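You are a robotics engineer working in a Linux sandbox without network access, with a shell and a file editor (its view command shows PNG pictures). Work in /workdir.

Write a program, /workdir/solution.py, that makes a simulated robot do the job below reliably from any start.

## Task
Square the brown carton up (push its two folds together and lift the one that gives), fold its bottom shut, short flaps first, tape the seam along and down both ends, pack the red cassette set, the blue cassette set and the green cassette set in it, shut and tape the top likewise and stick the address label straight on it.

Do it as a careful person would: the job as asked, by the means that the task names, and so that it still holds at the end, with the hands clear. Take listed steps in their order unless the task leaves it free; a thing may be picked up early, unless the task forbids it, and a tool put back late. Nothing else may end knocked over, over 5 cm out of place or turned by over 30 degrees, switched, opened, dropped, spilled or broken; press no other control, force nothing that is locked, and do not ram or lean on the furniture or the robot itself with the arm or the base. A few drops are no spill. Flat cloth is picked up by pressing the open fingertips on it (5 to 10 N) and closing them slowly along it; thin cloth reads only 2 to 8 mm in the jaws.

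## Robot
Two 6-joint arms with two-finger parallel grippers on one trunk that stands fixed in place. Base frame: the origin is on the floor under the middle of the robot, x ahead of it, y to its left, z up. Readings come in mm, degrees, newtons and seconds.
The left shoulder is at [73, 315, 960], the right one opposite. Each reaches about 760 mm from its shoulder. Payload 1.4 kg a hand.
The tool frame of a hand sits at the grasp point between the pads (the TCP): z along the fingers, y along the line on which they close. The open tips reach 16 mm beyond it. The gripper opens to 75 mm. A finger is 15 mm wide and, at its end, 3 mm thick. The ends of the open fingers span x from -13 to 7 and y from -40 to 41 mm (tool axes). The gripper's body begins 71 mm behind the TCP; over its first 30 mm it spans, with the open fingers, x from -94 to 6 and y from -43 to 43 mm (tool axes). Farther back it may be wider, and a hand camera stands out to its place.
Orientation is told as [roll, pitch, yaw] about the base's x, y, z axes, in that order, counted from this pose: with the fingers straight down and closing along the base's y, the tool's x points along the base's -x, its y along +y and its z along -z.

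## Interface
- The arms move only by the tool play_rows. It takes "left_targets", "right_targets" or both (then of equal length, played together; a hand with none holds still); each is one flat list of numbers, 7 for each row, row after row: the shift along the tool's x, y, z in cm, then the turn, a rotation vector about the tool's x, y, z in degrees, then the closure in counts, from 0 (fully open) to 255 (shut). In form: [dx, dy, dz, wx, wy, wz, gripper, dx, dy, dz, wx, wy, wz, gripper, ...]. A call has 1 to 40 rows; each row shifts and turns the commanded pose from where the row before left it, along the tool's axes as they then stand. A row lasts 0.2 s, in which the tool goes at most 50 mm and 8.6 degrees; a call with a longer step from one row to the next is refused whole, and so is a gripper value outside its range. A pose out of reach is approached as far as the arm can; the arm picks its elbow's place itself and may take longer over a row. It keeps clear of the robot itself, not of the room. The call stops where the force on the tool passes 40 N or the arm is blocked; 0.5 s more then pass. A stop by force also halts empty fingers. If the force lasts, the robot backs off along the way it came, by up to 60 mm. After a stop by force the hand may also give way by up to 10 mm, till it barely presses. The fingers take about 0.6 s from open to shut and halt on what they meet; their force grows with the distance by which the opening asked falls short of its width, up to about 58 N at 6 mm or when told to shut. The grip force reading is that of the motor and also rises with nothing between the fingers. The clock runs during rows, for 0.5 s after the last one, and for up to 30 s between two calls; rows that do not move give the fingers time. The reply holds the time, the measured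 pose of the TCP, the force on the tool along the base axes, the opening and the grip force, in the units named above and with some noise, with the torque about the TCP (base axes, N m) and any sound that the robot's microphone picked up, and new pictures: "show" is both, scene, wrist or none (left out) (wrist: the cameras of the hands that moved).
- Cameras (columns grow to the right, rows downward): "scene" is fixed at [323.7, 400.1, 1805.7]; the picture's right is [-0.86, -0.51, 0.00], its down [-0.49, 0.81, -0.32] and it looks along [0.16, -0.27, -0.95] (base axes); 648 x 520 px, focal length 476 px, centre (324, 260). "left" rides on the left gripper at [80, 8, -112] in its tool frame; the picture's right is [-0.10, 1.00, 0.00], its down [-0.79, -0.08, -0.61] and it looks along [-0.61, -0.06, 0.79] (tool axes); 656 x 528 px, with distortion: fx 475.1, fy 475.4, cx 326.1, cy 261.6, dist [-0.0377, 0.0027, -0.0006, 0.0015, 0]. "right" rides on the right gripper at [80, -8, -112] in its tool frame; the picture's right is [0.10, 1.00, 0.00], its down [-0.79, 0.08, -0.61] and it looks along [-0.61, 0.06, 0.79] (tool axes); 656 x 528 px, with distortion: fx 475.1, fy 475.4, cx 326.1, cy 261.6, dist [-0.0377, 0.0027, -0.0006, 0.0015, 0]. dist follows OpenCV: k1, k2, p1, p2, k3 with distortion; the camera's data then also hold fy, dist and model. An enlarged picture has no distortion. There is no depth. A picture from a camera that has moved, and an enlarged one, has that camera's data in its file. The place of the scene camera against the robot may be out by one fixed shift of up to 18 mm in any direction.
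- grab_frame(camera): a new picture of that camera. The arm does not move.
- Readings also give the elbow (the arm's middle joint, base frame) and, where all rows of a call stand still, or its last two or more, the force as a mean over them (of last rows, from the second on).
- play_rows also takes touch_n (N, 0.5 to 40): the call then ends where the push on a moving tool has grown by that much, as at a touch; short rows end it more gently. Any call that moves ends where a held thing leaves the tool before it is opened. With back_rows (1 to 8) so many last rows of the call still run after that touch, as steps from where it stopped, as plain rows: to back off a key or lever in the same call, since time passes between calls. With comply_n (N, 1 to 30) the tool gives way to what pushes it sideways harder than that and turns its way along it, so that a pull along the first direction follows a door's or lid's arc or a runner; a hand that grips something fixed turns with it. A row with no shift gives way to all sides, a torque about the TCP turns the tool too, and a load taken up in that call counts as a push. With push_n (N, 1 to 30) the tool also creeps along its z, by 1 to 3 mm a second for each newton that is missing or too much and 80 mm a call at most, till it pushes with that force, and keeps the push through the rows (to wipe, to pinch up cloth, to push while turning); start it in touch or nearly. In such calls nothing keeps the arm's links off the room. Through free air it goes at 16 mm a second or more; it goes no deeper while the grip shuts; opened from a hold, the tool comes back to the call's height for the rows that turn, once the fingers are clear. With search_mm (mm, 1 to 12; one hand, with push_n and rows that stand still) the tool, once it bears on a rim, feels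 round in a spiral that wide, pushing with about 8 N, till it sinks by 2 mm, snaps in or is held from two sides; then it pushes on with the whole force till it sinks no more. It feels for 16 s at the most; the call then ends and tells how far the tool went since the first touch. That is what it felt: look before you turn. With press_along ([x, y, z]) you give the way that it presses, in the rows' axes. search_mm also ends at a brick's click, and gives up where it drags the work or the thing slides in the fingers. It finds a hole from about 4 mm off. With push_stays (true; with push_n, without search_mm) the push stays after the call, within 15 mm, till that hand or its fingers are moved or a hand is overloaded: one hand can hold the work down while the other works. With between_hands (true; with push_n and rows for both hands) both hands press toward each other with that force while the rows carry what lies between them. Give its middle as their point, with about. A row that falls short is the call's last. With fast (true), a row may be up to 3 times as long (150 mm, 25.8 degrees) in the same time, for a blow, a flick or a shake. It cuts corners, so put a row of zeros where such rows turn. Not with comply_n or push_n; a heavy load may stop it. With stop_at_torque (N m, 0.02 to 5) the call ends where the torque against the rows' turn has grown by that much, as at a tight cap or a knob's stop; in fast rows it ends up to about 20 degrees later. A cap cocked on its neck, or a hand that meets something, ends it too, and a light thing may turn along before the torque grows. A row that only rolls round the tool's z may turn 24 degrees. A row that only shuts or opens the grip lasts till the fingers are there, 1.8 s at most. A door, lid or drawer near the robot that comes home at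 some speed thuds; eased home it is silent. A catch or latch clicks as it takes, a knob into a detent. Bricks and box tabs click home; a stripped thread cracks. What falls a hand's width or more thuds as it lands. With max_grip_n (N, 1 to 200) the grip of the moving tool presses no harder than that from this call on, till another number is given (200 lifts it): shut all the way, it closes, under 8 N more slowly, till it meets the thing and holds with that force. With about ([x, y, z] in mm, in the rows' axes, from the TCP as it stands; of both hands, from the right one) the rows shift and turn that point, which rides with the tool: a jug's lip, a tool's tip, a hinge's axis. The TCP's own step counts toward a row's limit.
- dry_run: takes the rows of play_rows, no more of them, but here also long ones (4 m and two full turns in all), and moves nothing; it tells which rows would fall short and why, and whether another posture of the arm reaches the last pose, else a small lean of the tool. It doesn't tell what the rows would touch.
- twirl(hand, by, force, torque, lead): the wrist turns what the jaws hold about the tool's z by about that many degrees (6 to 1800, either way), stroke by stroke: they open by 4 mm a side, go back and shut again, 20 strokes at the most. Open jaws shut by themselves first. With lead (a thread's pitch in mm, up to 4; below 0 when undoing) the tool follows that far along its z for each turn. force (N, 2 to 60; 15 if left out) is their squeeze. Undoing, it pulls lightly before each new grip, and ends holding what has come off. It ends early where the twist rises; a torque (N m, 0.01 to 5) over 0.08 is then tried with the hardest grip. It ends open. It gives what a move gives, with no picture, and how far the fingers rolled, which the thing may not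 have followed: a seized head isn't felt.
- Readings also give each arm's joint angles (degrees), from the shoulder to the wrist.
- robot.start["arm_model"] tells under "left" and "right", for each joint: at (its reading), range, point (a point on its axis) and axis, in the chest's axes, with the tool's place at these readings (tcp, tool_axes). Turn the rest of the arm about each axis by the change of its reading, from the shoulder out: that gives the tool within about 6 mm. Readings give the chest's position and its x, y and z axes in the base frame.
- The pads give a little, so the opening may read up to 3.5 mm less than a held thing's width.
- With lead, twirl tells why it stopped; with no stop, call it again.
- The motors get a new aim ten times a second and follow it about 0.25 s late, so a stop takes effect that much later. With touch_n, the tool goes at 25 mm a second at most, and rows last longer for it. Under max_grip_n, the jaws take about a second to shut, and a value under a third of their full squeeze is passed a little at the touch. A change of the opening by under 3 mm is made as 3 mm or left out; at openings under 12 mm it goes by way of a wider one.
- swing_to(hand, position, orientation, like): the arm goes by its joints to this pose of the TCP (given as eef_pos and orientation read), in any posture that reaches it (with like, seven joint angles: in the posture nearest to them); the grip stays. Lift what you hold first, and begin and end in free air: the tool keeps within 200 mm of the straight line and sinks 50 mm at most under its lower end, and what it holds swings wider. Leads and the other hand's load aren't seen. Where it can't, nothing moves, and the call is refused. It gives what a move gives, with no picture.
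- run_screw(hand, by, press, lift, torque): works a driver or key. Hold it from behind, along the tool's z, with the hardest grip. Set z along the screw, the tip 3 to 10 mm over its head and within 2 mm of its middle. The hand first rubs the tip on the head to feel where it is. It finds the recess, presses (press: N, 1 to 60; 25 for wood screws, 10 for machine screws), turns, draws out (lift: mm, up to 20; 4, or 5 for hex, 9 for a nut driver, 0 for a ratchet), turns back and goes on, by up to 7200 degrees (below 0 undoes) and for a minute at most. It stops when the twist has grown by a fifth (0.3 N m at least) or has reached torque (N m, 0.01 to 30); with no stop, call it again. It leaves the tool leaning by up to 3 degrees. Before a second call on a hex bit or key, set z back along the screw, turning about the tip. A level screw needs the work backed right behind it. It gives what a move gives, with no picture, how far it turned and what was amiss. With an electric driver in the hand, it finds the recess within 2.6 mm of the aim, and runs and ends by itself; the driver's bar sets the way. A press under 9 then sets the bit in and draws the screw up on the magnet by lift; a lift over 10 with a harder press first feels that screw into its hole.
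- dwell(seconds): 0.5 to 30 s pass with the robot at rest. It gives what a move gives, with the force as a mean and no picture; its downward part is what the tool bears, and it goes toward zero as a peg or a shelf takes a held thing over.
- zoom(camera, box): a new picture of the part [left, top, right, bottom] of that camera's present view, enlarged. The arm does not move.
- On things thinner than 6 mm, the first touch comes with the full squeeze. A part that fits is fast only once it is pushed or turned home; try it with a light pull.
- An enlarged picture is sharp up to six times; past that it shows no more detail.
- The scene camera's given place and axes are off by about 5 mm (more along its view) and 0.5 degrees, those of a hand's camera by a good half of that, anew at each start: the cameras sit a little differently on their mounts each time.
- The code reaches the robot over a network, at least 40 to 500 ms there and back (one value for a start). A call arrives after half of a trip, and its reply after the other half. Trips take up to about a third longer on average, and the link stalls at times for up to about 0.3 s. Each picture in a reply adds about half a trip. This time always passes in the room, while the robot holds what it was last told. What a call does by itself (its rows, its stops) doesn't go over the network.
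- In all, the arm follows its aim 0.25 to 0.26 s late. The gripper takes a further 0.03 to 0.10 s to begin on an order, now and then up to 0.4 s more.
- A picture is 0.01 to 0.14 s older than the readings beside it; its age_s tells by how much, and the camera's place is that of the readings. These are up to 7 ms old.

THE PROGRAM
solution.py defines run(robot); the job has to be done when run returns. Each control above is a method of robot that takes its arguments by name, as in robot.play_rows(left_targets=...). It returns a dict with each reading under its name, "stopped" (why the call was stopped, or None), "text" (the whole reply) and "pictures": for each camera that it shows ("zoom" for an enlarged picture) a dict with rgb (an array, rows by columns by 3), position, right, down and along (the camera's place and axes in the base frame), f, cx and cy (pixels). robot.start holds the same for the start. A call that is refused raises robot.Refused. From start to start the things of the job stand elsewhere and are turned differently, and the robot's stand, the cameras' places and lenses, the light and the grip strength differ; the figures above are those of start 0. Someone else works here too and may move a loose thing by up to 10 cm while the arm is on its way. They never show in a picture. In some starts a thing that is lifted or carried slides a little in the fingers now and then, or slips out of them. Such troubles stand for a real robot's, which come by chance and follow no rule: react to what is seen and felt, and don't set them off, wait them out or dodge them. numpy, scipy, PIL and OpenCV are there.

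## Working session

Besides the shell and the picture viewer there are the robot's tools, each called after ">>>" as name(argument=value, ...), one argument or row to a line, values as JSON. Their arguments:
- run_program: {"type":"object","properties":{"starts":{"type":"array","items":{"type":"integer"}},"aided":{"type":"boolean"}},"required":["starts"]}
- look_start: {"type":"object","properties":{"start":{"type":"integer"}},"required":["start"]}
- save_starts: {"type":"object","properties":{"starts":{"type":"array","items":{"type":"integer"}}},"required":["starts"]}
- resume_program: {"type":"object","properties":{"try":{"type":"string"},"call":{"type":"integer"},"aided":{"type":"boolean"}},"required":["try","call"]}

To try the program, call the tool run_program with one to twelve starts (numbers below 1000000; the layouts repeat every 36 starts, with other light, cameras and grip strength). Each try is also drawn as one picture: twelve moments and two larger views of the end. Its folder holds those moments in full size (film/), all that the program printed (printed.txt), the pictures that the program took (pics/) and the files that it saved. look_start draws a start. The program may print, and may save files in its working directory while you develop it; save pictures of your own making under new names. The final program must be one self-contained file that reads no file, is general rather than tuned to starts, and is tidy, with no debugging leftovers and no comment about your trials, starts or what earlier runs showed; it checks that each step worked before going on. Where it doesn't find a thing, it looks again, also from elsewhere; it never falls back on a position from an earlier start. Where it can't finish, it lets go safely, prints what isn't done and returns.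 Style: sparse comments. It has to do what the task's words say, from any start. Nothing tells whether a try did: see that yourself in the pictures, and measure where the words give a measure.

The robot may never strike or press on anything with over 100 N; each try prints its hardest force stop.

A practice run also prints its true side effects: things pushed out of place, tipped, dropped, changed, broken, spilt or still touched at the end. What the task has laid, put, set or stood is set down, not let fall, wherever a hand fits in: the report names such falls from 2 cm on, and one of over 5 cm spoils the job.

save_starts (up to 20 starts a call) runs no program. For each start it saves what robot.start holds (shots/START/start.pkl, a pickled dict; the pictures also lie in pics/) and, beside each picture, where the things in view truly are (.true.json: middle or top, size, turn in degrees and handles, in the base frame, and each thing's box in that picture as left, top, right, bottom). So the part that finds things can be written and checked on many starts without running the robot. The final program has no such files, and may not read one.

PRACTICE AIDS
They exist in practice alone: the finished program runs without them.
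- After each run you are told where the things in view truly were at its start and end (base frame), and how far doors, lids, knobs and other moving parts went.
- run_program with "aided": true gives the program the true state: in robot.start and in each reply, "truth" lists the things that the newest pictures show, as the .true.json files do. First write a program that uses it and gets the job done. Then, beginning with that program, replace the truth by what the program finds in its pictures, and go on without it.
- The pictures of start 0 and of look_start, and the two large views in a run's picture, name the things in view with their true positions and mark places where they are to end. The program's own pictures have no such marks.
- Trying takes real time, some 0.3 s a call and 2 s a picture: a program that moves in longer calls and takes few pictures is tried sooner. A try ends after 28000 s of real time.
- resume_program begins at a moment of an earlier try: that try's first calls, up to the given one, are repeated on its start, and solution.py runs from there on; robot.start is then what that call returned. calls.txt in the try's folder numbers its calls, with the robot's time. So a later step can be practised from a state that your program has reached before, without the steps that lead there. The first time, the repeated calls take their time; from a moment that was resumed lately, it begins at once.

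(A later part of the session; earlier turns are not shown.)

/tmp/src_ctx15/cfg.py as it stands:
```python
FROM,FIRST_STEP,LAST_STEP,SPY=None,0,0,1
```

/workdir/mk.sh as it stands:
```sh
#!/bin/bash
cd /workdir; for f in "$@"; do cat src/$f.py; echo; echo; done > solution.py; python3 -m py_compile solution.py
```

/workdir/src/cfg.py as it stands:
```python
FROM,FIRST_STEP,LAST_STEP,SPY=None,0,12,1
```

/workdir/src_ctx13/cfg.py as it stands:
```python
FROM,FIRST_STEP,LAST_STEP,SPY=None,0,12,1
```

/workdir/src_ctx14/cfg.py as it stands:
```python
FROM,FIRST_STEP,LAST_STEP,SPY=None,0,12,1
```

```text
truly, at the end (base frame, mm): cassette set middle [425.0, 267.0, 776.0], turned -2.0 degrees; brown carton inside top [312.0, 116.0, 813.0], turned -89.0 degrees; cassette set middle [276.0, 290.0, 776.0], turned 156.0 degrees; cassette set middle [395.0, 423.0, 776.0], turned -52.0 degrees; address label middle [273.0, -213.0, 815.0], turned -106.0 degrees; label feeder middle [298.0, -220.0, 777.0], turned -106.0 degrees; red tape gun middle [516.0, -331.0, 769.0], turned -101.0 degrees
truly, parts that move: brown carton back bottom flap turns from 90 (shut) to 0 (open) degrees: 0 at the start, 0 to 0 on the way, 0 at the end; brown carton back wall turns from 90 (shut) to 0 (open) degrees: 178 at the start, 178 to 178 on the way, 178 at the end; brown carton front bottom flap turns from 90 (shut) to 0 (open) degrees: 0 at the start, 0 to 0 on the way, 0 at the end; brown carton right wall turns from 90 (shut) to 0 (open) degrees: 2 at the start, 2 to 2 on the way, 2 at the end; brown carton left bottom flap turns from 90 (shut) to 0 (open) degrees: 0 at the start, 0 to 0 on the way, 0 at the end; brown carton left wall turns from 90 (shut) to 0 (open) degrees: 2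 at the start, 2 to 2 on the way, 2 at the end; brown carton back top flap turns from 90 (shut) to 0 (open) degrees: 0 at the start, 0 to 0 on the way, 0 at the end; brown carton right top flap turns from 90 (shut) to 0 (open) degrees: -0 at the start, -0 to -0 on the way, -0 at the end

start 28: the program ran to its end; ended at 1342 s after 849 calls; force stops 1, the hardest at 42 N; side effects: none; picture: runs/081_start28/film.png
truly, at the start (base frame, mm): brown carton middle [326.0, 65.0, 742.0], turned -73.0 degrees; cassette set middle [435.0, 303.0, 776.0], turned 23.0 degrees; brown carton inside top [285.0, 53.0, 813.0], turned -73.0 degrees; cassette set middle [272.0, 329.0, 776.0], turned 89.0 degrees; cassette set middle [454.0, 444.0, 776.0], turned -175.0 degrees; brown carton front bottom flap middle [245.0, 41.0, 742.0], turned to 0.0 degrees (shut 90.0, open 0.0); brown carton left bottom flap middle [240.0, 71.0, 748.0], turned to 0.0 degrees (shut 90.0, open 0.0); brown carton back bottom flap middle [285.0, -93.0, 751.0], turned to 0.0 degrees (shut 90.0, open 0.0); brown carton left wall middle [317.0, 94.0, 748.0], turned to 2.0 degrees (shut 90.0, open 0.0); brown carton back wall middle [365.0, -69.0, 751.0], turned to 178.0 degrees (shut 90.0, open 0.0); brown carton left top flap middle [394.0, 117.0, 748.0], turned to 0.0 degrees (shut 90.0, open 0.0); brown carton front top flap middle [406.0, 89.0, 742.0], turned to 0.0 degrees (shut 90.0, open 0.0); brown carton back top flap middle [446.0, -45.0, 751.0], turned to 0.0 degrees (shut 90.0, open 0.0); label feeder middle [311.0, -335.0, 777.0], turned -76.0 degrees; leaflet middle [691.0, 40.0, 873.0], turned -91.0 degrees
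truly, at the end (base frame, mm): brown carton middle [483.0, 232.0, 742.0], turned -91.0 degrees; cassette set middle [333.0, 543.0, 776.0], turned 60.0 degrees; brown carton inside top [441.0, 233.0, 813.0], turned -91.0 degrees; cassette set middle [251.0, 464.0, 776.0], turned 150.0 degrees; address label middle [285.0, -341.0, 815.0], turned -76.0 degrees; label feeder middle [311.0, -335.0, 777.0], turned -76.0 degrees; brown carton left bottom flap middle [404.0, 287.0, 796.0], turned to 0.0 degrees (shut 90.0, open 0.0); brown carton left wall middle [484.0, 286.0, 796.0], turned to 47.1 degrees (shut 90.0, open 0.0); red tape gun middle [492.0, -339.0, 769.0], turned -82.0 degrees; brown carton back bottom flap middle [398.0, 138.0, 847.0], turned to 1.6 degrees (shut 90.0, open 0.0); brown carton front bottom flap middle [399.0, 234.0, 742.0], turned to 0.1 degrees (shut 90.0, open 0.0); brown carton left top flap middle [564.0, 284.0, 796.0], turned to 0.4 degrees (shut 90.0, open 0.0)
truly, parts that move: brown carton front bottom flap turns from 90 (shut) to 0 (open) degrees: 0 at the start, 0 to 0.6 on the way, 0.1 at the end; brown carton left bottom flap turns from 90 (shut) to 0 (open) degrees: 0 at the start, 0 to 0 on the way, 0 at the end; brown carton back bottom flap turns from 90 (shut) to 0 (open) degrees: 0 at the start, 0 to 1.6 on the way, 1.6 at the end; brown carton left wall turns from 90 (shut) to 0 (open) degrees: 2 at the start, 2 to 119.8 on the way, 47.1 at the end; brown carton back wall turns from 90 (shut) to 0 (open) degrees: 178 at the start, 60.2 to 178 on the way, 132.9 at the end; brown carton left top flap turns from 90 (shut) to 0 (open) degrees: 0 at the start, 0 to 0.5 on the way, 0.4 at the end; brown carton front top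 flap turns from 90 (shut) to 0 (open) degrees: 0 at the start, -0.1 to 0.4 on the way, 0.1 at the end; brown carton back top flap turns from 90 (shut) to 0 (open) degrees: 0 at the start, 0 to 0 on the way, 0 at the end

start 29: the program ran to its end; ended at 1736 s after 920 calls; force stops 3, the hardest at 48 N; side effects: none; picture: runs/081_start29/film.png
truly, at the start (base frame, mm): brown carton middle [427.0, 121.0, 742.0], turned -98.0 degrees; cassette set middle [362.0, 287.0, 776.0], turned 1.0 degrees; brown carton inside top [386.0, 126.0, 813.0], turned -98.0 degrees; cassette set middle [529.0, 328.0, 776.0], turned 172.0 degrees; cassette set middle [355.0, 428.0, 776.0], turned 33.0 degrees; address label middle [295.0, -292.0, 815.0], turned -102.0 degrees; label feeder middle [320.0, -297.0, 777.0], turned -102.0 degrees; brown carton left bottom flap middle [352.0, 161.0, 748.0], turned to 0.0 degrees (shut 90.0, open 0.0); red tape gun middle [533.0, -402.0, 769.0], turned -64.0 degrees; brown carton front bottom flap middle [344.0, 132.0, 742.0], turned to 0.0 degrees (shut 90.0, open 0.0); brown carton left wall middle [431.0, 150.0, 748.0], turned to 2.0 degrees (shut 90.0, open 0.0); brown carton left top flap middle [511.0, 140.0, 748.0], turned to 0.0 degrees (shut 90.0, open 0.0); brown carton front top flap middle [510.0, 109.0, 742.0], turned to 0.0 degrees (shut 90.0, open 0.0); brown carton back bottom flap middle [325.0, -6.0, 751.0], turned to 0.0 degrees (shut 90.0, open 0.0); brown carton right wall middle [404.0, -48.0, 744.0], turned to 2.0 degrees (shut 90.0, open 0.0); brown carton back wall middle [408.0, -18.0, 751.0], turned to 178.0 degrees (shut 90.0, open 0.0)
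truly, at the end (base frame, mm): brown carton middle [498.0, -23.0, 790.0], turned -49.0 degrees; cassette set middle [488.0, -120.0, 783.0], turned -143.0 degrees; brown carton inside top [444.0, -71.0, 748.0], turned -49.0 degrees; cassette set middle [451.0, -74.0, 779.0], turned 40.0 degrees; cassette set middle [423.0, -34.0, 783.0], turned -144.0 degrees; address label middle [295.0, -292.0, 815.0], turned -102.0 degrees; label feeder middle [320.0, -297.0, 777.0], turned -102.0 degrees; red tape gun middle [525.0, -412.0, 769.0], turned -63.0 degrees; brown carton back top flap middle [393.0, -123.0, 874.0], turned to -0.9 degrees (shut 90.0, open 0.0)
truly, parts that move: brown carton left bottom flap turns from 90 (shut) to 0 (open) degrees: 0 at the start, 0 to 97.1 on the way, 89.7 at the end; brown carton front bottom flap turns from 90 (shut) to 0 (open) degrees: 0 at the start, 0 to 90.3 on the way, 90 at the end; brown carton left wall turns from 90 (shut) to 0 (open) degrees: 2 at the start, 2 to 121.2 on the way, 87.7 at the end; brown carton left top flap turns from 90 (shut) to 0 (open) degrees: 0 at the start, -1 to 100.3 on the way, 87.6 at the end; brown carton front top flap turns from 90 (shut) to 0 (open) degrees: 0 at the start, -0.4 to 54.4 on the way, 25.9 at the end; brown carton back bottom flap turns from 90 (shut) to 0 (open) degrees: 0 at the start, -15.7 to 90.3 on the way, 90 at the end; brown carton right wall turns from 90 (shut) to 0 (open) degrees: 2 at the start, 2 to 121.2 on the way, 87.7 at the end; brown carton back wall turns from 90 (shut) to 0 (open) degrees: 178 at the start, 58.8 to 178 on the way, 92.3 at the end

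start 30: the program ran to its end; ended at 1244 s after 726 calls; force stops 4, the hardest at 47 N; side effects: none; picture: runs/081_start30/film.png
truly, at the start (base frame, mm): brown carton middle [391.0, 55.0, 742.0], turned -97.0 degrees; cassette set middle [516.0, 342.0, 776.0], turned -129.0 degrees; brown carton inside top [350.0, 60.0, 814.0], turned -97.0 degrees; cassette set middle [327.0, 272.0, 776.0], turned -54.0 degrees; cassette set middle [277.0, 486.0, 776.0], turned -122.0 degrees; address label middle [278.0, -269.0, 815.0], turned -93.0 degrees; label feeder middle [304.0, -271.0, 777.0], turned -93.0 degrees; red tape gun middle [484.0, -347.0, 769.0], turned -100.0 degrees; brown carton left bottom flap middle [316.0, 95.0, 748.0], turned to 0.0 degrees (shut 90.0, open 0.0); brown carton left wall middle [395.0, 85.0, 748.0], turned to 2.0 degrees (shut 90.0, open 0.0); brown carton front bottom flap middle [308.0, 65.0, 742.0], turned to 0.0 degrees (shut 90.0, open 0.0); brown carton right wall middle [371.0, -114.0, 744.0], turned to 2.0 degrees (shut 90.0, open 0.0); brown carton right bottom flap middle [292.0, -104.0, 744.0], turned to -0.0 degrees (shut 90.0, open 0.0); brown carton right top flap middle [451.0, -123.0, 744.0], turned to -0.0 degrees (shut 90.0, open 0.0); brown carton back wall middle [375.0, -84.0, 750.0], turned to 178.0 degrees (shut 90.0, open 0.0); brown carton back bottom flap middle [292.0, -74.0, 750.0], turned to 0.0 degrees (shut 90.0, open 0.0)
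truly, at the end (base frame, mm): brown carton middle [516.0, 34.0, 790.0], turned -38.0 degrees; address label middle [462.0, -46.0, 840.0], turned -126.0 degrees; brown carton left top flap middle [421.0, 17.0, 834.0], turned to 89.9 degrees (shut 90.0, open 0.0); brown carton front top flap middle [494.0, 6.0, 838.0], turned to 90.2 degrees (shut 90.0, open 0.0); brown carton back top flap middle [452.0, -53.0, 838.0], turned to 90.2 degrees (shut 90.0, open 0.0); brown carton left wall middle [392.0, 38.0, 790.0], turned to 88.9 degrees (shut 90.0, open 0.0); brown carton right top flap middle [525.0, -65.0, 834.0], turned to 89.9 degrees (shut 90.0, open 0.0); brown carton back wall middle [430.0, -82.0, 790.0], turned to 91.1 degrees (shut 90.0, open 0.0); brown carton right wall middle [554.0, -86.0, 790.0], turned to 88.9 degrees (shut 90.0, open 0.0); leaflet middle [712.0, 21.0, 873.0], turned -90.0 degrees; label feeder middle [304.0, -271.0, 777.0], turned -93.0 degrees; red tape gun middle [471.0, -352.0, 769.0], turned -99.0 degrees
truly, parts that move: brown carton left bottom flap turns from 90 (shut) to 0 (open) degrees: 0 at the start, 0 to 98.3 on the way, 89.7 at the end; brown carton left wall turns from 90 (shut) to 0 (open) degrees: 2 at the start, 2 to 119.4 on the way, 88.9 at the end; brown carton front bottom flap turns from 90 (shut) to 0 (open) degrees: 0 at the start, -1.5 to 90 on the way, 90 at the end; brown carton right wall turns from 90 (shut) to 0 (open) degrees: 2 at the start, 2 to 119.4 on the way, 88.9 at the end; brown carton right bottom flap turns from 90 (shut) to 0 (open) degrees: -0 at the start, -0 to 100.5 on the way, 89.7 at the end; brown carton right top flap turns from 90 (shut) to 0 (open) degrees: -0 at the start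, -0.5 to 98.6 on the way, 89.9 at the end; brown carton back wall turns from 90 (shut) to 0 (open) degrees: 178 at the start, 60.6 to 178 on the way, 91.1 at the end; brown carton back bottom flap turns from 90 (shut) to 0 (open) degrees: 0 at the start, -15.1 to 90.4 on the way, 90 at the end

start 31: the program ran to its end; ended at 1250 s after 767 calls; force stops 1, the hardest at 40 N; side effects: none; picture: runs/081_start31/film.png
truly, at the start (base frame, mm): brown carton middle [427.0, 40.0, 742.0], turned -93.0 degrees; cassette set middle [421.0, 233.0, 776.0], turned 174.0 degrees; brown carton inside top [385.0, 42.0, 813.0], turned -93.0 degrees; cassette set middle [293.0, 251.0, 776.0], turned 122.0 degrees; cassette set middle [376.0, 421.0, 776.0], turned -166.0 degrees; address label middle [280.0, -269.0, 815.0], turned -112.0 degrees; brown carton back bottom flap middle [335.0, -95.0, 751.0], turned to 0.0 degrees (shut 90.0, open 0.0); brown carton front bottom flap middle [343.0, 45.0, 742.0], turned to 0.0 degrees (shut 90.0, open 0.0); brown carton left bottom flap middle [349.0, 75.0, 748.0], turned to 0.0 degrees (shut 90.0, open 0.0); brown carton back wall middle [418.0, -100.0, 751.0], turned to 178.0 degrees (shut 90.0, open 0.0); brown carton left wall middle [428.0, 70.0, 748.0], turned to 2.0 degrees (shut 90.0, open 0.0); label feeder middle [304.0, -279.0, 777.0], turned -112.0 degrees; brown carton back top flap middle [502.0, -105.0, 751.0], turned to 0.0 degrees (shut 90.0, open 0.0); brown carton front top flap middle [510.0, 35.0, 742.0], turned to 0.0 degrees (shut 90.0, open 0.0); brown carton left top flap middle [508.0, 65.0, 748.0], turned to 0.0 degrees (shut 90.0, open 0.0)
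truly, at the end (base frame, mm): brown carton middle [516.0, 11.0, 790.0], turned -20.0 degrees; cassette set middle [446.0, -37.0, 783.0], turned 70.0 degrees; address label middle [493.0, -84.0, 840.0], turned -111.0 degrees; brown carton left top flap middle [431.0, -33.0, 834.0], turned to 89.9 degrees (shut 90.0, open 0.0); brown carton front top flap middle [504.0, -22.0, 838.0], turned to 90.2 degrees (shut 90.0, open 0.0); brown carton back top flap middle [481.0, -91.0, 838.0], turned to 90.2 degrees (shut 90.0, open 0.0); brown carton left wall middle [397.0, -22.0, 790.0], turned to 89.2 degrees (shut 90.0, open 0.0); brown carton right top flap middle [555.0, -79.0, 834.0], turned to 89.9 degrees (shut 90.0, open 0.0); brown carton back wall middle [469.0, -124.0, 790.0], turned to 90.8 degrees (shut 90.0, open 0.0); brown carton left bottom flap middle [431.0, -33.0, 745.0], turned to 89.7 degrees (shut 90.0, open 0.0); brown carton right wall middle [588.0, -91.0, 790.0], turned to 89.2 degrees (shut 90.0, open 0.0); label feeder middle [304.0, -279.0, 777.0], turned -112.0 degrees; leaflet middle [728.0, 103.0, 873.0], turned -87.0 degrees; red tape gun middle [517.0, -382.0, 769.0], turned -95.0 degrees
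truly, parts that move: brown carton back bottom flap turns from 90 (shut) to 0 (open) degrees: 0 at the start, -14.2 to 90.4 on the way, 90 at the end; brown carton front bottom flap turns from 90 (shut) to 0 (open) degrees: 0 at the start, -1.1 to 90.3 on the way, 90 at the end; brown carton left bottom flap turns from 90 (shut) to 0 (open) degrees: 0 at the start, 0 to 99.7 on the way, 89.7 at the end; brown carton back wall turns from 90 (shut) to 0 (open) degrees: 178 at the start, 62.7 to 178 on the way, 90.8 at the end; brown carton left wall turns from 90 (shut) to 0 (open) degrees: 2 at the start, 2 to 117.3 on the way, 89.2 at the end; brown carton back top flap turns from 90 (shut) to 0 (open) degrees: 0 at the start, -1.9 to 90.4 on the way, 90.2 at the end; brown carton front top flap turns from 90 (shut) to 0 (open) degrees: 0 at the start, -0.7 to 90.3 on the way, 90.2 at the end; brown carton left top flap turns from 90 (shut) to 0 (open) degrees: 0 at the start, -1.1 to 100.4 on the way, 89.9 at the end

start 32: the program ran to its end; ended at 873 s after 497 calls; force stops 0; side effects: none; picture: runs/081_start32/film.png
truly, at the start (base frame, mm): brown carton middle [365.0, 100.0, 742.0], turned -90.0 degrees; cassette set middle [431.0, 311.0, 776.0], turned -128.0 degrees; brown carton inside top [323.0, 100.0, 813.0], turned -90.0 degrees; cassette set middle [246.0, 271.0, 776.0], turned -126.0 degrees; cassette set middle [374.0, 481.0, 776.0], turned 114.0 degrees; address label middle [305.0, -280.0, 815.0], turned -90.0 degrees; brown carton back bottom flap middle [281.0, -40.0, 751.0], turned to 0.0 degrees (shut 90.0, open 0.0); brown carton back wall middle [365.0, -40.0, 751.0], turned to 178.0 degrees (shut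 90.0, open 0.0); brown carton front bottom flap middle [281.0, 100.0, 742.0], turned to 0.0 degrees (shut 90.0, open 0.0); brown carton left bottom flap middle [285.0, 130.0, 748.0], turned to 0.0 degrees (shut 90.0, open 0.0); brown carton left wall middle [365.0, 130.0, 748.0], turned to 2.0 degrees (shut 90.0, open 0.0); brown carton back top flap middle [449.0, -40.0, 751.0], turned to 0.0 degrees (shut 90.0, open 0.0); brown carton left top flap middle [445.0, 130.0, 748.0], turned to 0.0 degrees (shut 90.0, open 0.0); brown carton front top flap middle [449.0, 100.0, 742.0], turned to 0.0 degrees (shut 90.0, open 0.0); label feeder middle [331.0, -280.0, 777.0], turned -90.0 degrees; red tape gun middle [507.0, -304.0, 769.0], turned -85.0 degrees
truly, at the end (base frame, mm): brown carton middle [461.0, -69.0, 859.0], turned -26.0 degrees; cassette set middle [297.0, 420.0, 776.0], turned -60.0 degrees; brown carton inside top [492.0, -4.0, 901.0], turned -26.0 degrees; cassette set middle [272.0, 62.0, 758.0], turned 150.0 degrees; cassette set middle [374.0, 481.0, 776.0], turned 114.0 degrees; address label middle [305.0, -280.0, 815.0], turned -90.0 degrees; label feeder middle [331.0, -280.0, 777.0], turned -90.0 degrees; red tape gun middle [506.0, -302.0, 769.0], turned -86.0 degrees
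truly, parts that move: brown carton back bottom flap turns from 90 (shut) to 0 (open) degrees: 0 at the start, -14.9 to 90.3 on the way, 90.3 at the end; brown carton back wall turns from 90 (shut) to 0 (open) degrees: 178 at the start, 61.4 to 178 on the way, 92.3 at the end; brown carton front bottom flap turns from 90 (shut) to 0 (open) degrees: 0 at the start, -0.8 to 90.4 on the way, 90.3 at the end; brown carton left bottom flap turns from 90 (shut) to 0 (open) degrees: 0 at the start, 0 to 98.4 on the way, 89.9 at the end; brown carton left wall turns from 90 (shut) to 0 (open) degrees: 2 at the start, 2 to 118.6 on the way, 87.7 at the end; brown carton back top flap turns from 90 (shut) to 0 (open) degrees: 0 at the start, -0.3 to 1.9 on the way, 0.7 at the end; brown carton left top flap turns from 90 (shut) to 0 (open) degrees: 0 at the start, 0 to 0 on the way, 0 at the end; brown carton front top flap turns from 90 (shut) to 0 (open) degrees: 0 at the start, 0 to 4 on the way, 1.1 at the end

start 33: the program ran to its end; ended at 997 s after 591 calls; force stops 0; side effects: none; picture: runs/081_start33/film.png
truly, at the start (base frame, mm): brown carton middle [455.0, 147.0, 742.0], turned -128.0 degrees; cassette set middle [263.0, 234.0, 776.0], turned -149.0 degrees; brown carton inside top [421.0, 173.0, 813.0], turned -128.0 degrees; cassette set middle [279.0, 441.0, 776.0], turned 160.0 degrees; cassette set middle [465.0, 360.0, 776.0], turned 47.0 degrees; address label middle [252.0, -204.0, 815.0], turned -83.0 degrees; label feeder middle [278.0, -201.0, 777.0], turned -83.0 degrees; brown carton left bottom flap middle [410.0, 220.0, 748.0], turned to 0.0 degrees (shut 90.0, open 0.0); brown carton front bottom flap middle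 [388.0, 198.0, 742.0], turned to 0.0 degrees (shut 90.0, open 0.0); red tape gun middle [545.0, -329.0, 769.0], turned -84.0 degrees; brown carton back bottom flap middle [303.0, 87.0, 751.0], turned to 0.0 degrees (shut 90.0, open 0.0); brown carton left wall middle [473.0, 171.0, 748.0], turned to 2.0 degrees (shut 90.0, open 0.0); brown carton right bottom flap middle [288.0, 61.0, 744.0], turned to -0.0 degrees (shut 90.0, open 0.0); brown carton back wall middle [369.0, 36.0, 751.0], turned to 178.0 degrees (shut 90.0, open 0.0); brown carton right top flap middle [414.0, -36.0, 744.0], turned to -0.0 degrees (shut 90.0, open 0.0); brown carton left top flap middle [536.0, 122.0, 748.0], turned to 0.0 degrees (shut 90.0, open 0.0)
truly, at the end (base frame, mm): brown carton middle [445.0, -26.0, 790.0], turned -176.0 degrees; cassette set middle [487.0, 48.0, 783.0], turned 95.0 degrees; cassette set middle [437.0, 45.0, 780.0], turned 93.0 degrees; cassette set middle [599.0, 131.0, 758.0], turned -25.0 degrees; address label middle [252.0, -204.0, 815.0], turned -83.0 degrees; label feeder middle [278.0, -201.0, 777.0], turned -83.0 degrees; red tape gun middle [544.0, -342.0, 769.0], turned -86.0 degrees; brown carton back top flap middle [430.0, 116.0, 874.0], turned to 0.7 degrees (shut 90.0, open 0.0)
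truly, parts that move: brown carton left bottom flap turns from 90 (shut) to 0 (open) degrees: 0 at the start, -1.4 to 99.2 on the way, 89.8 at the end; brown carton front bottom flap turns from 90 (shut) to 0 (open) degrees: 0 at the start, -0.1 to 90.3 on the way, 90.1 at the end; brown carton back bottom flap turns from 90 (shut) to 0 (open) degrees: 0 at the start, -12.6 to 89.9 on the way, 89.8 at the end; brown carton left wall turns from 90 (shut) to 0 (open) degrees: 2 at the start, 2 to 120.8 on the way, 87.7 at the end; brown carton right bottom flap turns from 90 (shut) to 0 (open) degrees: -0 at the start, -0 to 98.3 on the way, 89.8 at the end; brown carton back wall turns from 90 (shut) to 0 (open) degrees: 178 at the start, 59.2 to 178 on the way, 92.3 at the end; brown carton right top flap turns from 90 (shut) to 0 (open) degrees: -0 at the start, -0.1 to 0.5 on the way, 0.5 at the end; brown carton left top flap turns from 90 (shut) to 0 (open) degrees: 0 at the start, 0 to 0 on the way, 0 at the end

start 34: the program ran to its end; ended at 1487 s after 862 calls; force stops 0; side effects: none; picture: runs/081_start34/film.png
truly, at the start (base frame, mm): brown carton middle [444.0, 56.0, 742.0], turned -14.0 degrees; cassette set middle [444.0, 229.0, 776.0], turned 174.0 degrees; brown carton inside top [434.0, 15.0, 813.0], turned -14.0 degrees; cassette set middle [340.0, 294.0, 776.0], turned -6.0 degrees; cassette set middle [403.0, 457.0, 776.0], turned -63.0 degrees; address label middle [359.0, -277.0, 815.0], turned -63.0 degrees; brown carton left bottom flap middle [395.0, -14.0, 748.0], turned to 0.0 degrees (shut 90.0, open 0.0); brown carton front bottom flap middle [424.0, -26.0, 742.0], turned to 0.0 degrees (shut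 90.0, open 0.0); brown carton left top flap middle [435.0, 141.0, 748.0], turned to 0.0 degrees (shut 90.0, open 0.0); brown carton left wall middle [415.0, 63.0, 748.0], turned to 2.0 degrees (shut 90.0, open 0.0); label feeder middle [382.0, -265.0, 777.0], turned -63.0 degrees; brown carton front top flap middle [465.0, 137.0, 742.0], turned to 0.0 degrees (shut 90.0, open 0.0); brown carton back bottom flap middle [559.0, -60.0, 751.0], turned to 0.0 degrees (shut 90.0, open 0.0); brown carton back top flap middle [601.0, 102.0, 751.0], turned to 0.0 degrees (shut 90.0, open 0.0); brown carton back wall middle [580.0, 21.0, 751.0], turned to 178.0 degrees (shut 90.0, open 0.0); red tape gun middle [571.0, -290.0, 769.0], turned -90.0 degrees
truly, at the end (base frame, mm): brown carton middle [481.0, -58.0, 790.0], turned 159.0 degrees; address label middle [502.0, -18.0, 840.0], turned -111.0 degrees; brown carton right top flap middle [444.0, 33.0, 834.0], turned to 89.9 degrees (shut 90.0, open 0.0); brown carton back top flap middle [518.0, 44.0, 838.0], turned to 90.2 degrees (shut 90.0, open 0.0); brown carton front top flap middle [494.0, -25.0, 838.0], turned to 90.2 degrees (shut 90.0, open 0.0); brown carton right wall middle [410.0, 46.0, 790.0], turned to 89.2 degrees (shut 90.0, open 0.0); brown carton left top flap middle [567.0, -14.0, 834.0], turned to 89.9 degrees (shut 90.0, open 0.0); brown carton back wall middle [530.0, 77.0, 790.0], turned to 90.8 degrees (shut 90.0, open 0.0); brown carton right bottom flap middle [444.0, 33.0, 745.0], turned to 89.7 degrees (shut 90.0, open 0.0); brown carton left wall middle [601.0, -27.0, 790.0], turned to 89.2 degrees (shut 90.0, open 0.0); label feeder middle [382.0, -265.0, 777.0], turned -63.0 degrees
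truly, parts that move: brown carton left bottom flap turns from 90 (shut) to 0 (open) degrees: 0 at the start, -1.5 to 100.8 on the way, 89.7 at the end; brown carton front bottom flap turns from 90 (shut) to 0 (open) degrees: 0 at the start, -1.9 to 90.3 on the way, 90 at the end; brown carton left top flap turns from 90 (shut) to 0 (open) degrees: 0 at the start, 0 to 97.4 on the way, 89.9 at the end; brown carton left wall turns from 90 (shut) to 0 (open) degrees: 2 at the start, 2 to 120.2 on the way, 89.2 at the end; brown carton front top flap turns from 90 (shut) to 0 (open) degrees: 0 at the start, -1 to 90.3 on the way, 90.2 at the end; brown carton back bottom flap turns from 90 (shut) to 0 (open) degrees: 0 at the start, -14.1 to 90.3 on the way, 90 at the end; brown carton back top flap turns from 90 (shut) to 0 (open) degrees: 0 at the start, -0.4 to 90.3 on the way, 90.2 at the end; brown carton back wall turns from 90 (shut) to 0 (open) degrees: 178 at the start, 59.8 to 178 on the way, 90.8 at the end

start 35: the program ran to its end; ended at 1380 s after 842 calls; force stops 0; side effects: none; picture: runs/081_start35/film.png
truly, at the start (base frame, mm): brown carton middle [371.0, 56.0, 742.0], turned -90.0 degrees; cassette set middle [326.0, 248.0, 776.0], turned -93.0 degrees; brown carton inside top [329.0, 55.0, 813.0], turned -90.0 degrees; cassette set middle [468.0, 240.0, 776.0], turned -71.0 degrees; cassette set middle [369.0, 408.0, 776.0], turned 114.0 degrees; address label middle [328.0, -306.0, 815.0], turned -94.0 degrees; brown carton back bottom flap middle [288.0, -85.0, 751.0], turned to 0.0 degrees (shut 90.0, open 0.0); brown carton back wall middle [372.0, -84.0, 751.0], turned to 178.0 degrees (shut 90.0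, open 0.0); brown carton front bottom flap middle [287.0, 55.0, 742.0], turned to 0.0 degrees (shut 90.0, open 0.0); brown carton left bottom flap middle [291.0, 85.0, 748.0], turned to 0.0 degrees (shut 90.0, open 0.0); brown carton left wall middle [371.0, 86.0, 748.0], turned to 2.0 degrees (shut 90.0, open 0.0); brown carton back top flap middle [455.0, -84.0, 751.0], turned to 0.0 degrees (shut 90.0, open 0.0); brown carton left top flap middle [451.0, 86.0, 748.0], turned to 0.0 degrees (shut 90.0, open 0.0); brown carton front top flap middle [455.0, 56.0, 742.0], turned to 0.0 degrees (shut 90.0, open 0.0); label feeder middle [354.0, -308.0, 777.0], turned -94.0 degrees
truly, at the end (base frame, mm): brown carton middle [475.0, -107.0, 790.0], turned 150.0 degrees; address label middle [502.0, -67.0, 840.0], turned -120.0 degrees; brown carton right top flap middle [454.0, -11.0, 834.0], turned to 89.8 degrees (shut 90.0, open 0.0); brown carton back top flap middle [529.0, -13.0, 838.0], turned to 90.2 degrees (shut 90.0, open 0.0); brown carton front top flap middle [493.0, -76.0, 838.0], turned to 90.2 degrees (shut 90.0, open 0.0); brown carton left top flap middle [568.0, -78.0, 834.0], turned to 89.8 degrees (shut 90.0, open 0.0); brown carton right wall middle [423.0, 7.0, 790.0], turned to 89.5 degrees (shut 90.0, open 0.0); brown carton back wall middle [546.0, 18.0, 790.0], turned to 90.5 degrees (shut 90.0, open 0.0); brown carton left wall middle [599.0, -96.0, 790.0], turned to 89.5 degrees (shut 90.0, open 0.0); label feeder middle [353.0, -308.0, 777.0], turned -95.0 degrees; leaflet middle [764.0, -85.0, 873.0], turned -89.0 degrees; red tape gun middle [554.0, -352.0, 769.0], turned -84.0 degrees
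truly, parts that move: brown carton back bottom flap turns from 90 (shut) to 0 (open) degrees: 0 at the start, -13.3 to 90.3 on the way, 90 at the end; brown carton back wall turns from 90 (shut) to 0 (open) degrees: 178 at the start, 61.3 to 178 on the way, 90.5 at the end; brown carton front bottom flap turns from 90 (shut) to 0 (open) degrees: 0 at the start, -1 to 90.3 on the way, 90 at the end; brown carton left bottom flap turns from 90 (shut) to 0 (open) degrees: 0 at the start, 0 to 98.6 on the way, 89.7 at the end; brown carton left wall turns from 90 (shut) to 0 (open) degrees: 2 at the start, 2 to 118.7 on the way, 89.5 at the end; brown carton back top flap turns from 90 (shut) to 0 (open) degrees: 0 at the start, 0 to 90.2 on the way, 90.2 at the end; brown carton left top flap turns from 90 (shut) to 0 (open) degrees: 0 at the start, -1.3 to 95.8 on the way, 89.8 at the end; brown carton front top flap turns from 90 (shut) to 0 (open) degrees: 0 at the start, -0.4 to 90.3 on the way, 90.2 at the end
```

```bash
cd /workdir; cat /tmp/fake_all.txt | grep -v " ok .* 0 !!" | cut -c1-110; for s in 24 25 26 27 28 29 30 31 32 33 34 35; do echo "== $s $(tail -1 runs/081_start$s/log.txt | cut -c1-100)"; grep -E "^(TROUBLE|STOP|REACH)" runs/081_start$s/log.txt | cut -c1-170 | uniq | head -6; done
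```

```text
1 ok 52s cpu 895s sim 2 !!
2 ok 108s cpu 769s sim 2 !!
6 NoWay('the arms cannot both get to their places') 522s cpu 250s sim 0 !!
9 ok 303s cpu 809s sim 2 !!
8 ok 349s cpu 753s sim 2 !!
13 ok 60s cpu 776s sim 1 !!
15 ok 161s cpu 783s sim 2 !!
17 ok 133s cpu 825s sim 2 !!
24 ok 179s cpu 779s sim 2 !!
26 ok 103s cpu 812s sim 1 !!
27 ok 162s cpu 788s sim 3 !!
32 ok 117s cpu 761s sim 1 !!
34 ok 114s cpu 789s sim 1 !!
== 24 GAVE UP the tape gun is not to be seen
STOP 729.3 stopped in row 4 (right hand): the held thing left the tool; the commanded pose is now the measured one
STOP 917.9 stopped in row 2 (right hand): the held thing left the tool; the commanded pose is now the measured one
TROUBLE Trouble('the tape gun is not to be seen') tape search
TROUBLE Trouble('the tape gun is not to be seen') tape take_gun search
== 25 DONE
== 26 DONE
STOP 833.0 stopped in row 8 (left hand): the held thing left the tool; the commanded pose is now the measured one
STOP 902.8 stopped in row 15 (left hand): the held thing left the tool; the commanded pose is now the measured one
== 27 GAVE UP the carton is not to be seen
TROUBLE Trouble('the label is not to be seen') take_stock found
TROUBLE Trouble('the carton is not to be seen') take_stock found
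== 28 GAVE UP the carton does not get stood up
STOP 380.2 stopped in row 2 (left hand): the force on the tool passed its limit at 42 N (the readings are from after the stop); the commanded pose is now the measured one
TROUBLE Trouble('the carton does not get stood up') stand_up
== 29 GAVE UP the left arm cannot get to its place
STOP 375.8 stopped in row 2 (right hand): the force on the tool passed its limit at 42 N (the readings are from after the stop); the commanded pose is now the measured on
STOP 380.0 stopped in row 6 (right hand): the force on the tool passed its limit at 40 N (the readings are from after the stop); the commanded pose is now the measured on
STOP 428.7 stopped in row 4 (left hand): the held thing left the tool; the commanded pose is now the measured one
REACH , approached as far as the arm can: row 24 (row 24: the arm would meet the other arm; short by 8.0 mm and 0.0 degrees) right joints allow a turn about the tool's z 
STOP 804.9 None
REACH , approached as far as the arm can: row 1 (row 1: the arm would meet the other arm; short by 38.0 mm and 3.0 degrees) right joints allow a turn about the tool's z o
== 30 DONE
STOP 322.4 stopped in row 2 (right hand): the force on the tool passed its limit at 43 N (the readings are from after the stop); the commanded pose is now the measured on
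STOP 995.4 stopped in row 7 (right hand): the force on the tool passed its limit at 47 N (the readings are from after the stop); the commanded pose is now the measured on
STOP 996.9 stopped in row 3 (right hand): the force on the tool passed its limit at 47 N (the readings are from after the stop); the commanded pose is now the measured on
STOP 999.0 stopped in row 6 (right hand): the force on the tool passed its limit at 41 N (the readings are from after the stop) (hand on the other arm); the commanded pos
== 31 DONE
STOP 196.3 stopped in row 4 (left hand): the force on the tool passed its limit at 40 N (the readings are from after the stop); the commanded pose is now the measured one
STOP 794.4 stopped in row 9 (left hand): the held thing left the tool; the commanded pose is now the measured one
== 32 GAVE UP the toppled blue cassette set is out of reach
TROUBLE Trouble('the toppled blue cassette set is out of reach') turn_over clear_away move_cassette pick_cassette right_cassette righting_plan
== 33 GAVE UP the toppled green cassette set is out of reach
STOP 794.3 stopped in row 4 (left hand): the held thing left the tool; the commanded pose is now the measured one
TROUBLE NoWay('the left arm cannot get to its place') pack move_cassette lower_cassette travel travel_path
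STOP 950.5 stopped in row 15 (left hand): the held thing left the tool; the commanded pose is now the measured one
TROUBLE Trouble('the toppled green cassette set is out of reach') pack move_cassette pick_cassette right_cassette righting_plan
== 34 DONE
REACH , approached as far as the arm can: row 3 (row 3: joint 4 at its end (1 is at the shoulder); short by 12.0 mm and 0.0 degrees) right joints allow a turn about the t
STOP 629.1 None
REACH , approached as far as the arm can: row 11 (row 11: the arm would meet the robot's body; short by 5.0 mm and 5.0 degrees) right_eef_pos: [317.5, -44.5, 1078.2] righ
STOP 877.6 None
REACH , approached as far as the arm can: row 1 (row 1: the arm would meet the robot's body; short by 8.0 mm and 7.0 degrees) right_eef_pos: [317.5, -44.5, 1078.2] right_
STOP 878.7 None
== 35 DONE
```

```bash
cd /workdir && ls && wc -l src/*.py && cat mk3.sh && ls runs | tail -20
```

```text
__pycache__
a1.py
an.py
c0.py
c1.py
c10.py
c11.py
c2.py
c3.py
c4.py
c5.py
c6.py
c7.py
c8.py
c9.py
cal1.py
cal13.pkl
cal2.pkl
cal24.pkl
cal7.pkl
cas.py
crop.py
d1.py
d2.py
d3.py
d4.py
dry.pkl
ed.py
ends.sh
ex.py
fake.py
fk.sh
flex.pkl
g1.py
g2.py
g3.py
jumps.py
k1.py
l1.py
last.sh
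lay.py
layouts.pkl
lays.py
log.sh
log.txt
mk.sh
mk2.sh
mk3.sh
mklay.py
mont.py
pics
pv.py
res.py
runs
shots
show.py
solution.py
src
src_ctx13
src_ctx14
src_ctx5
src_ctx7
start0
t1.py
t10.py
t11.py
t12.py
t2.py
t3.py
t4.py
t5.py
t6.py
t7.py
t8.py
t9.py
tab.py
tables.pkl
tools.py
top.py
   104 src/bench.py
    69 src/box.py
   102 src/calib.py
    57 src/cam.py
   294 src/carry.py
     1 src/cfg.py
   101 src/dbg.py
   160 src/erect.py
   119 src/eyes.py
    94 src/find.py
   270 src/flat.py
   158 src/kin.py
   185 src/label.py
    87 src/main.py
   344 src/motion.py
    46 src/pack.py
     1 src/res.py
   134 src/see.py
   153 src/shut.py
   140 src/shut_ctx10.py
    94 src/shut_old.py
    89 src/space.py
   228 src/steps.py
   285 src/tape.py
    24 src/tape_old.py
   149 src/turn.py
    11 src/x0.py
    30 src/x1.py
     5 src/x10.py
    46 src/x11.py
    11 src/x12.py
    20 src/x13.py
    16 src/x2.py
    23 src/x3.py
    16 src/x4.py
    37 src/x5.py
    50 src/x6.py
    30 src/x7.py
    20 src/x8.py
    22 src/x9.py
    31 src/x_basic.py
  3856 total
#!/bin/bash
# mk3.sh LAST_STEP [RUN CKPT [extra part]] : dev build; prints the call to resume from
cd /workdir; P="kin space cam calib box see find motion eyes bench carry flat erect shut tape turn pack label main dbg"
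for p in $P; do touch src/$p.py; done
if [ -n "$2" ] && [ "$2" != - ]; then f=$(ls -d /workdir/runs/$2*| head -1)/ck_$3.pkl; n=${FIRST:-$(( ${3//[!0-9]/} + 1 ))}; python3 -c "import pickle;print('resume','$f',pickle.load(open('$f','rb'))['call'])"; echo "FROM,FIRST_STEP,LAST_STEP,SPY='$f',$n,$1,${SPY:-1}" > src/cfg.py
else echo "FROM,FIRST_STEP,LAST_STEP,SPY=None,0,$1,${SPY:-1}" > src/cfg.py; fi
./mk.sh $P cfg $4
078_start33
079_start18
079_start20
079_start25
079_start3
080_start20
080_start25
080_start3
081_start24
081_start25
081_start26
081_start27
081_start28
081_start29
081_start30
081_start31
081_start32
081_start33
081_start34
081_start35
```

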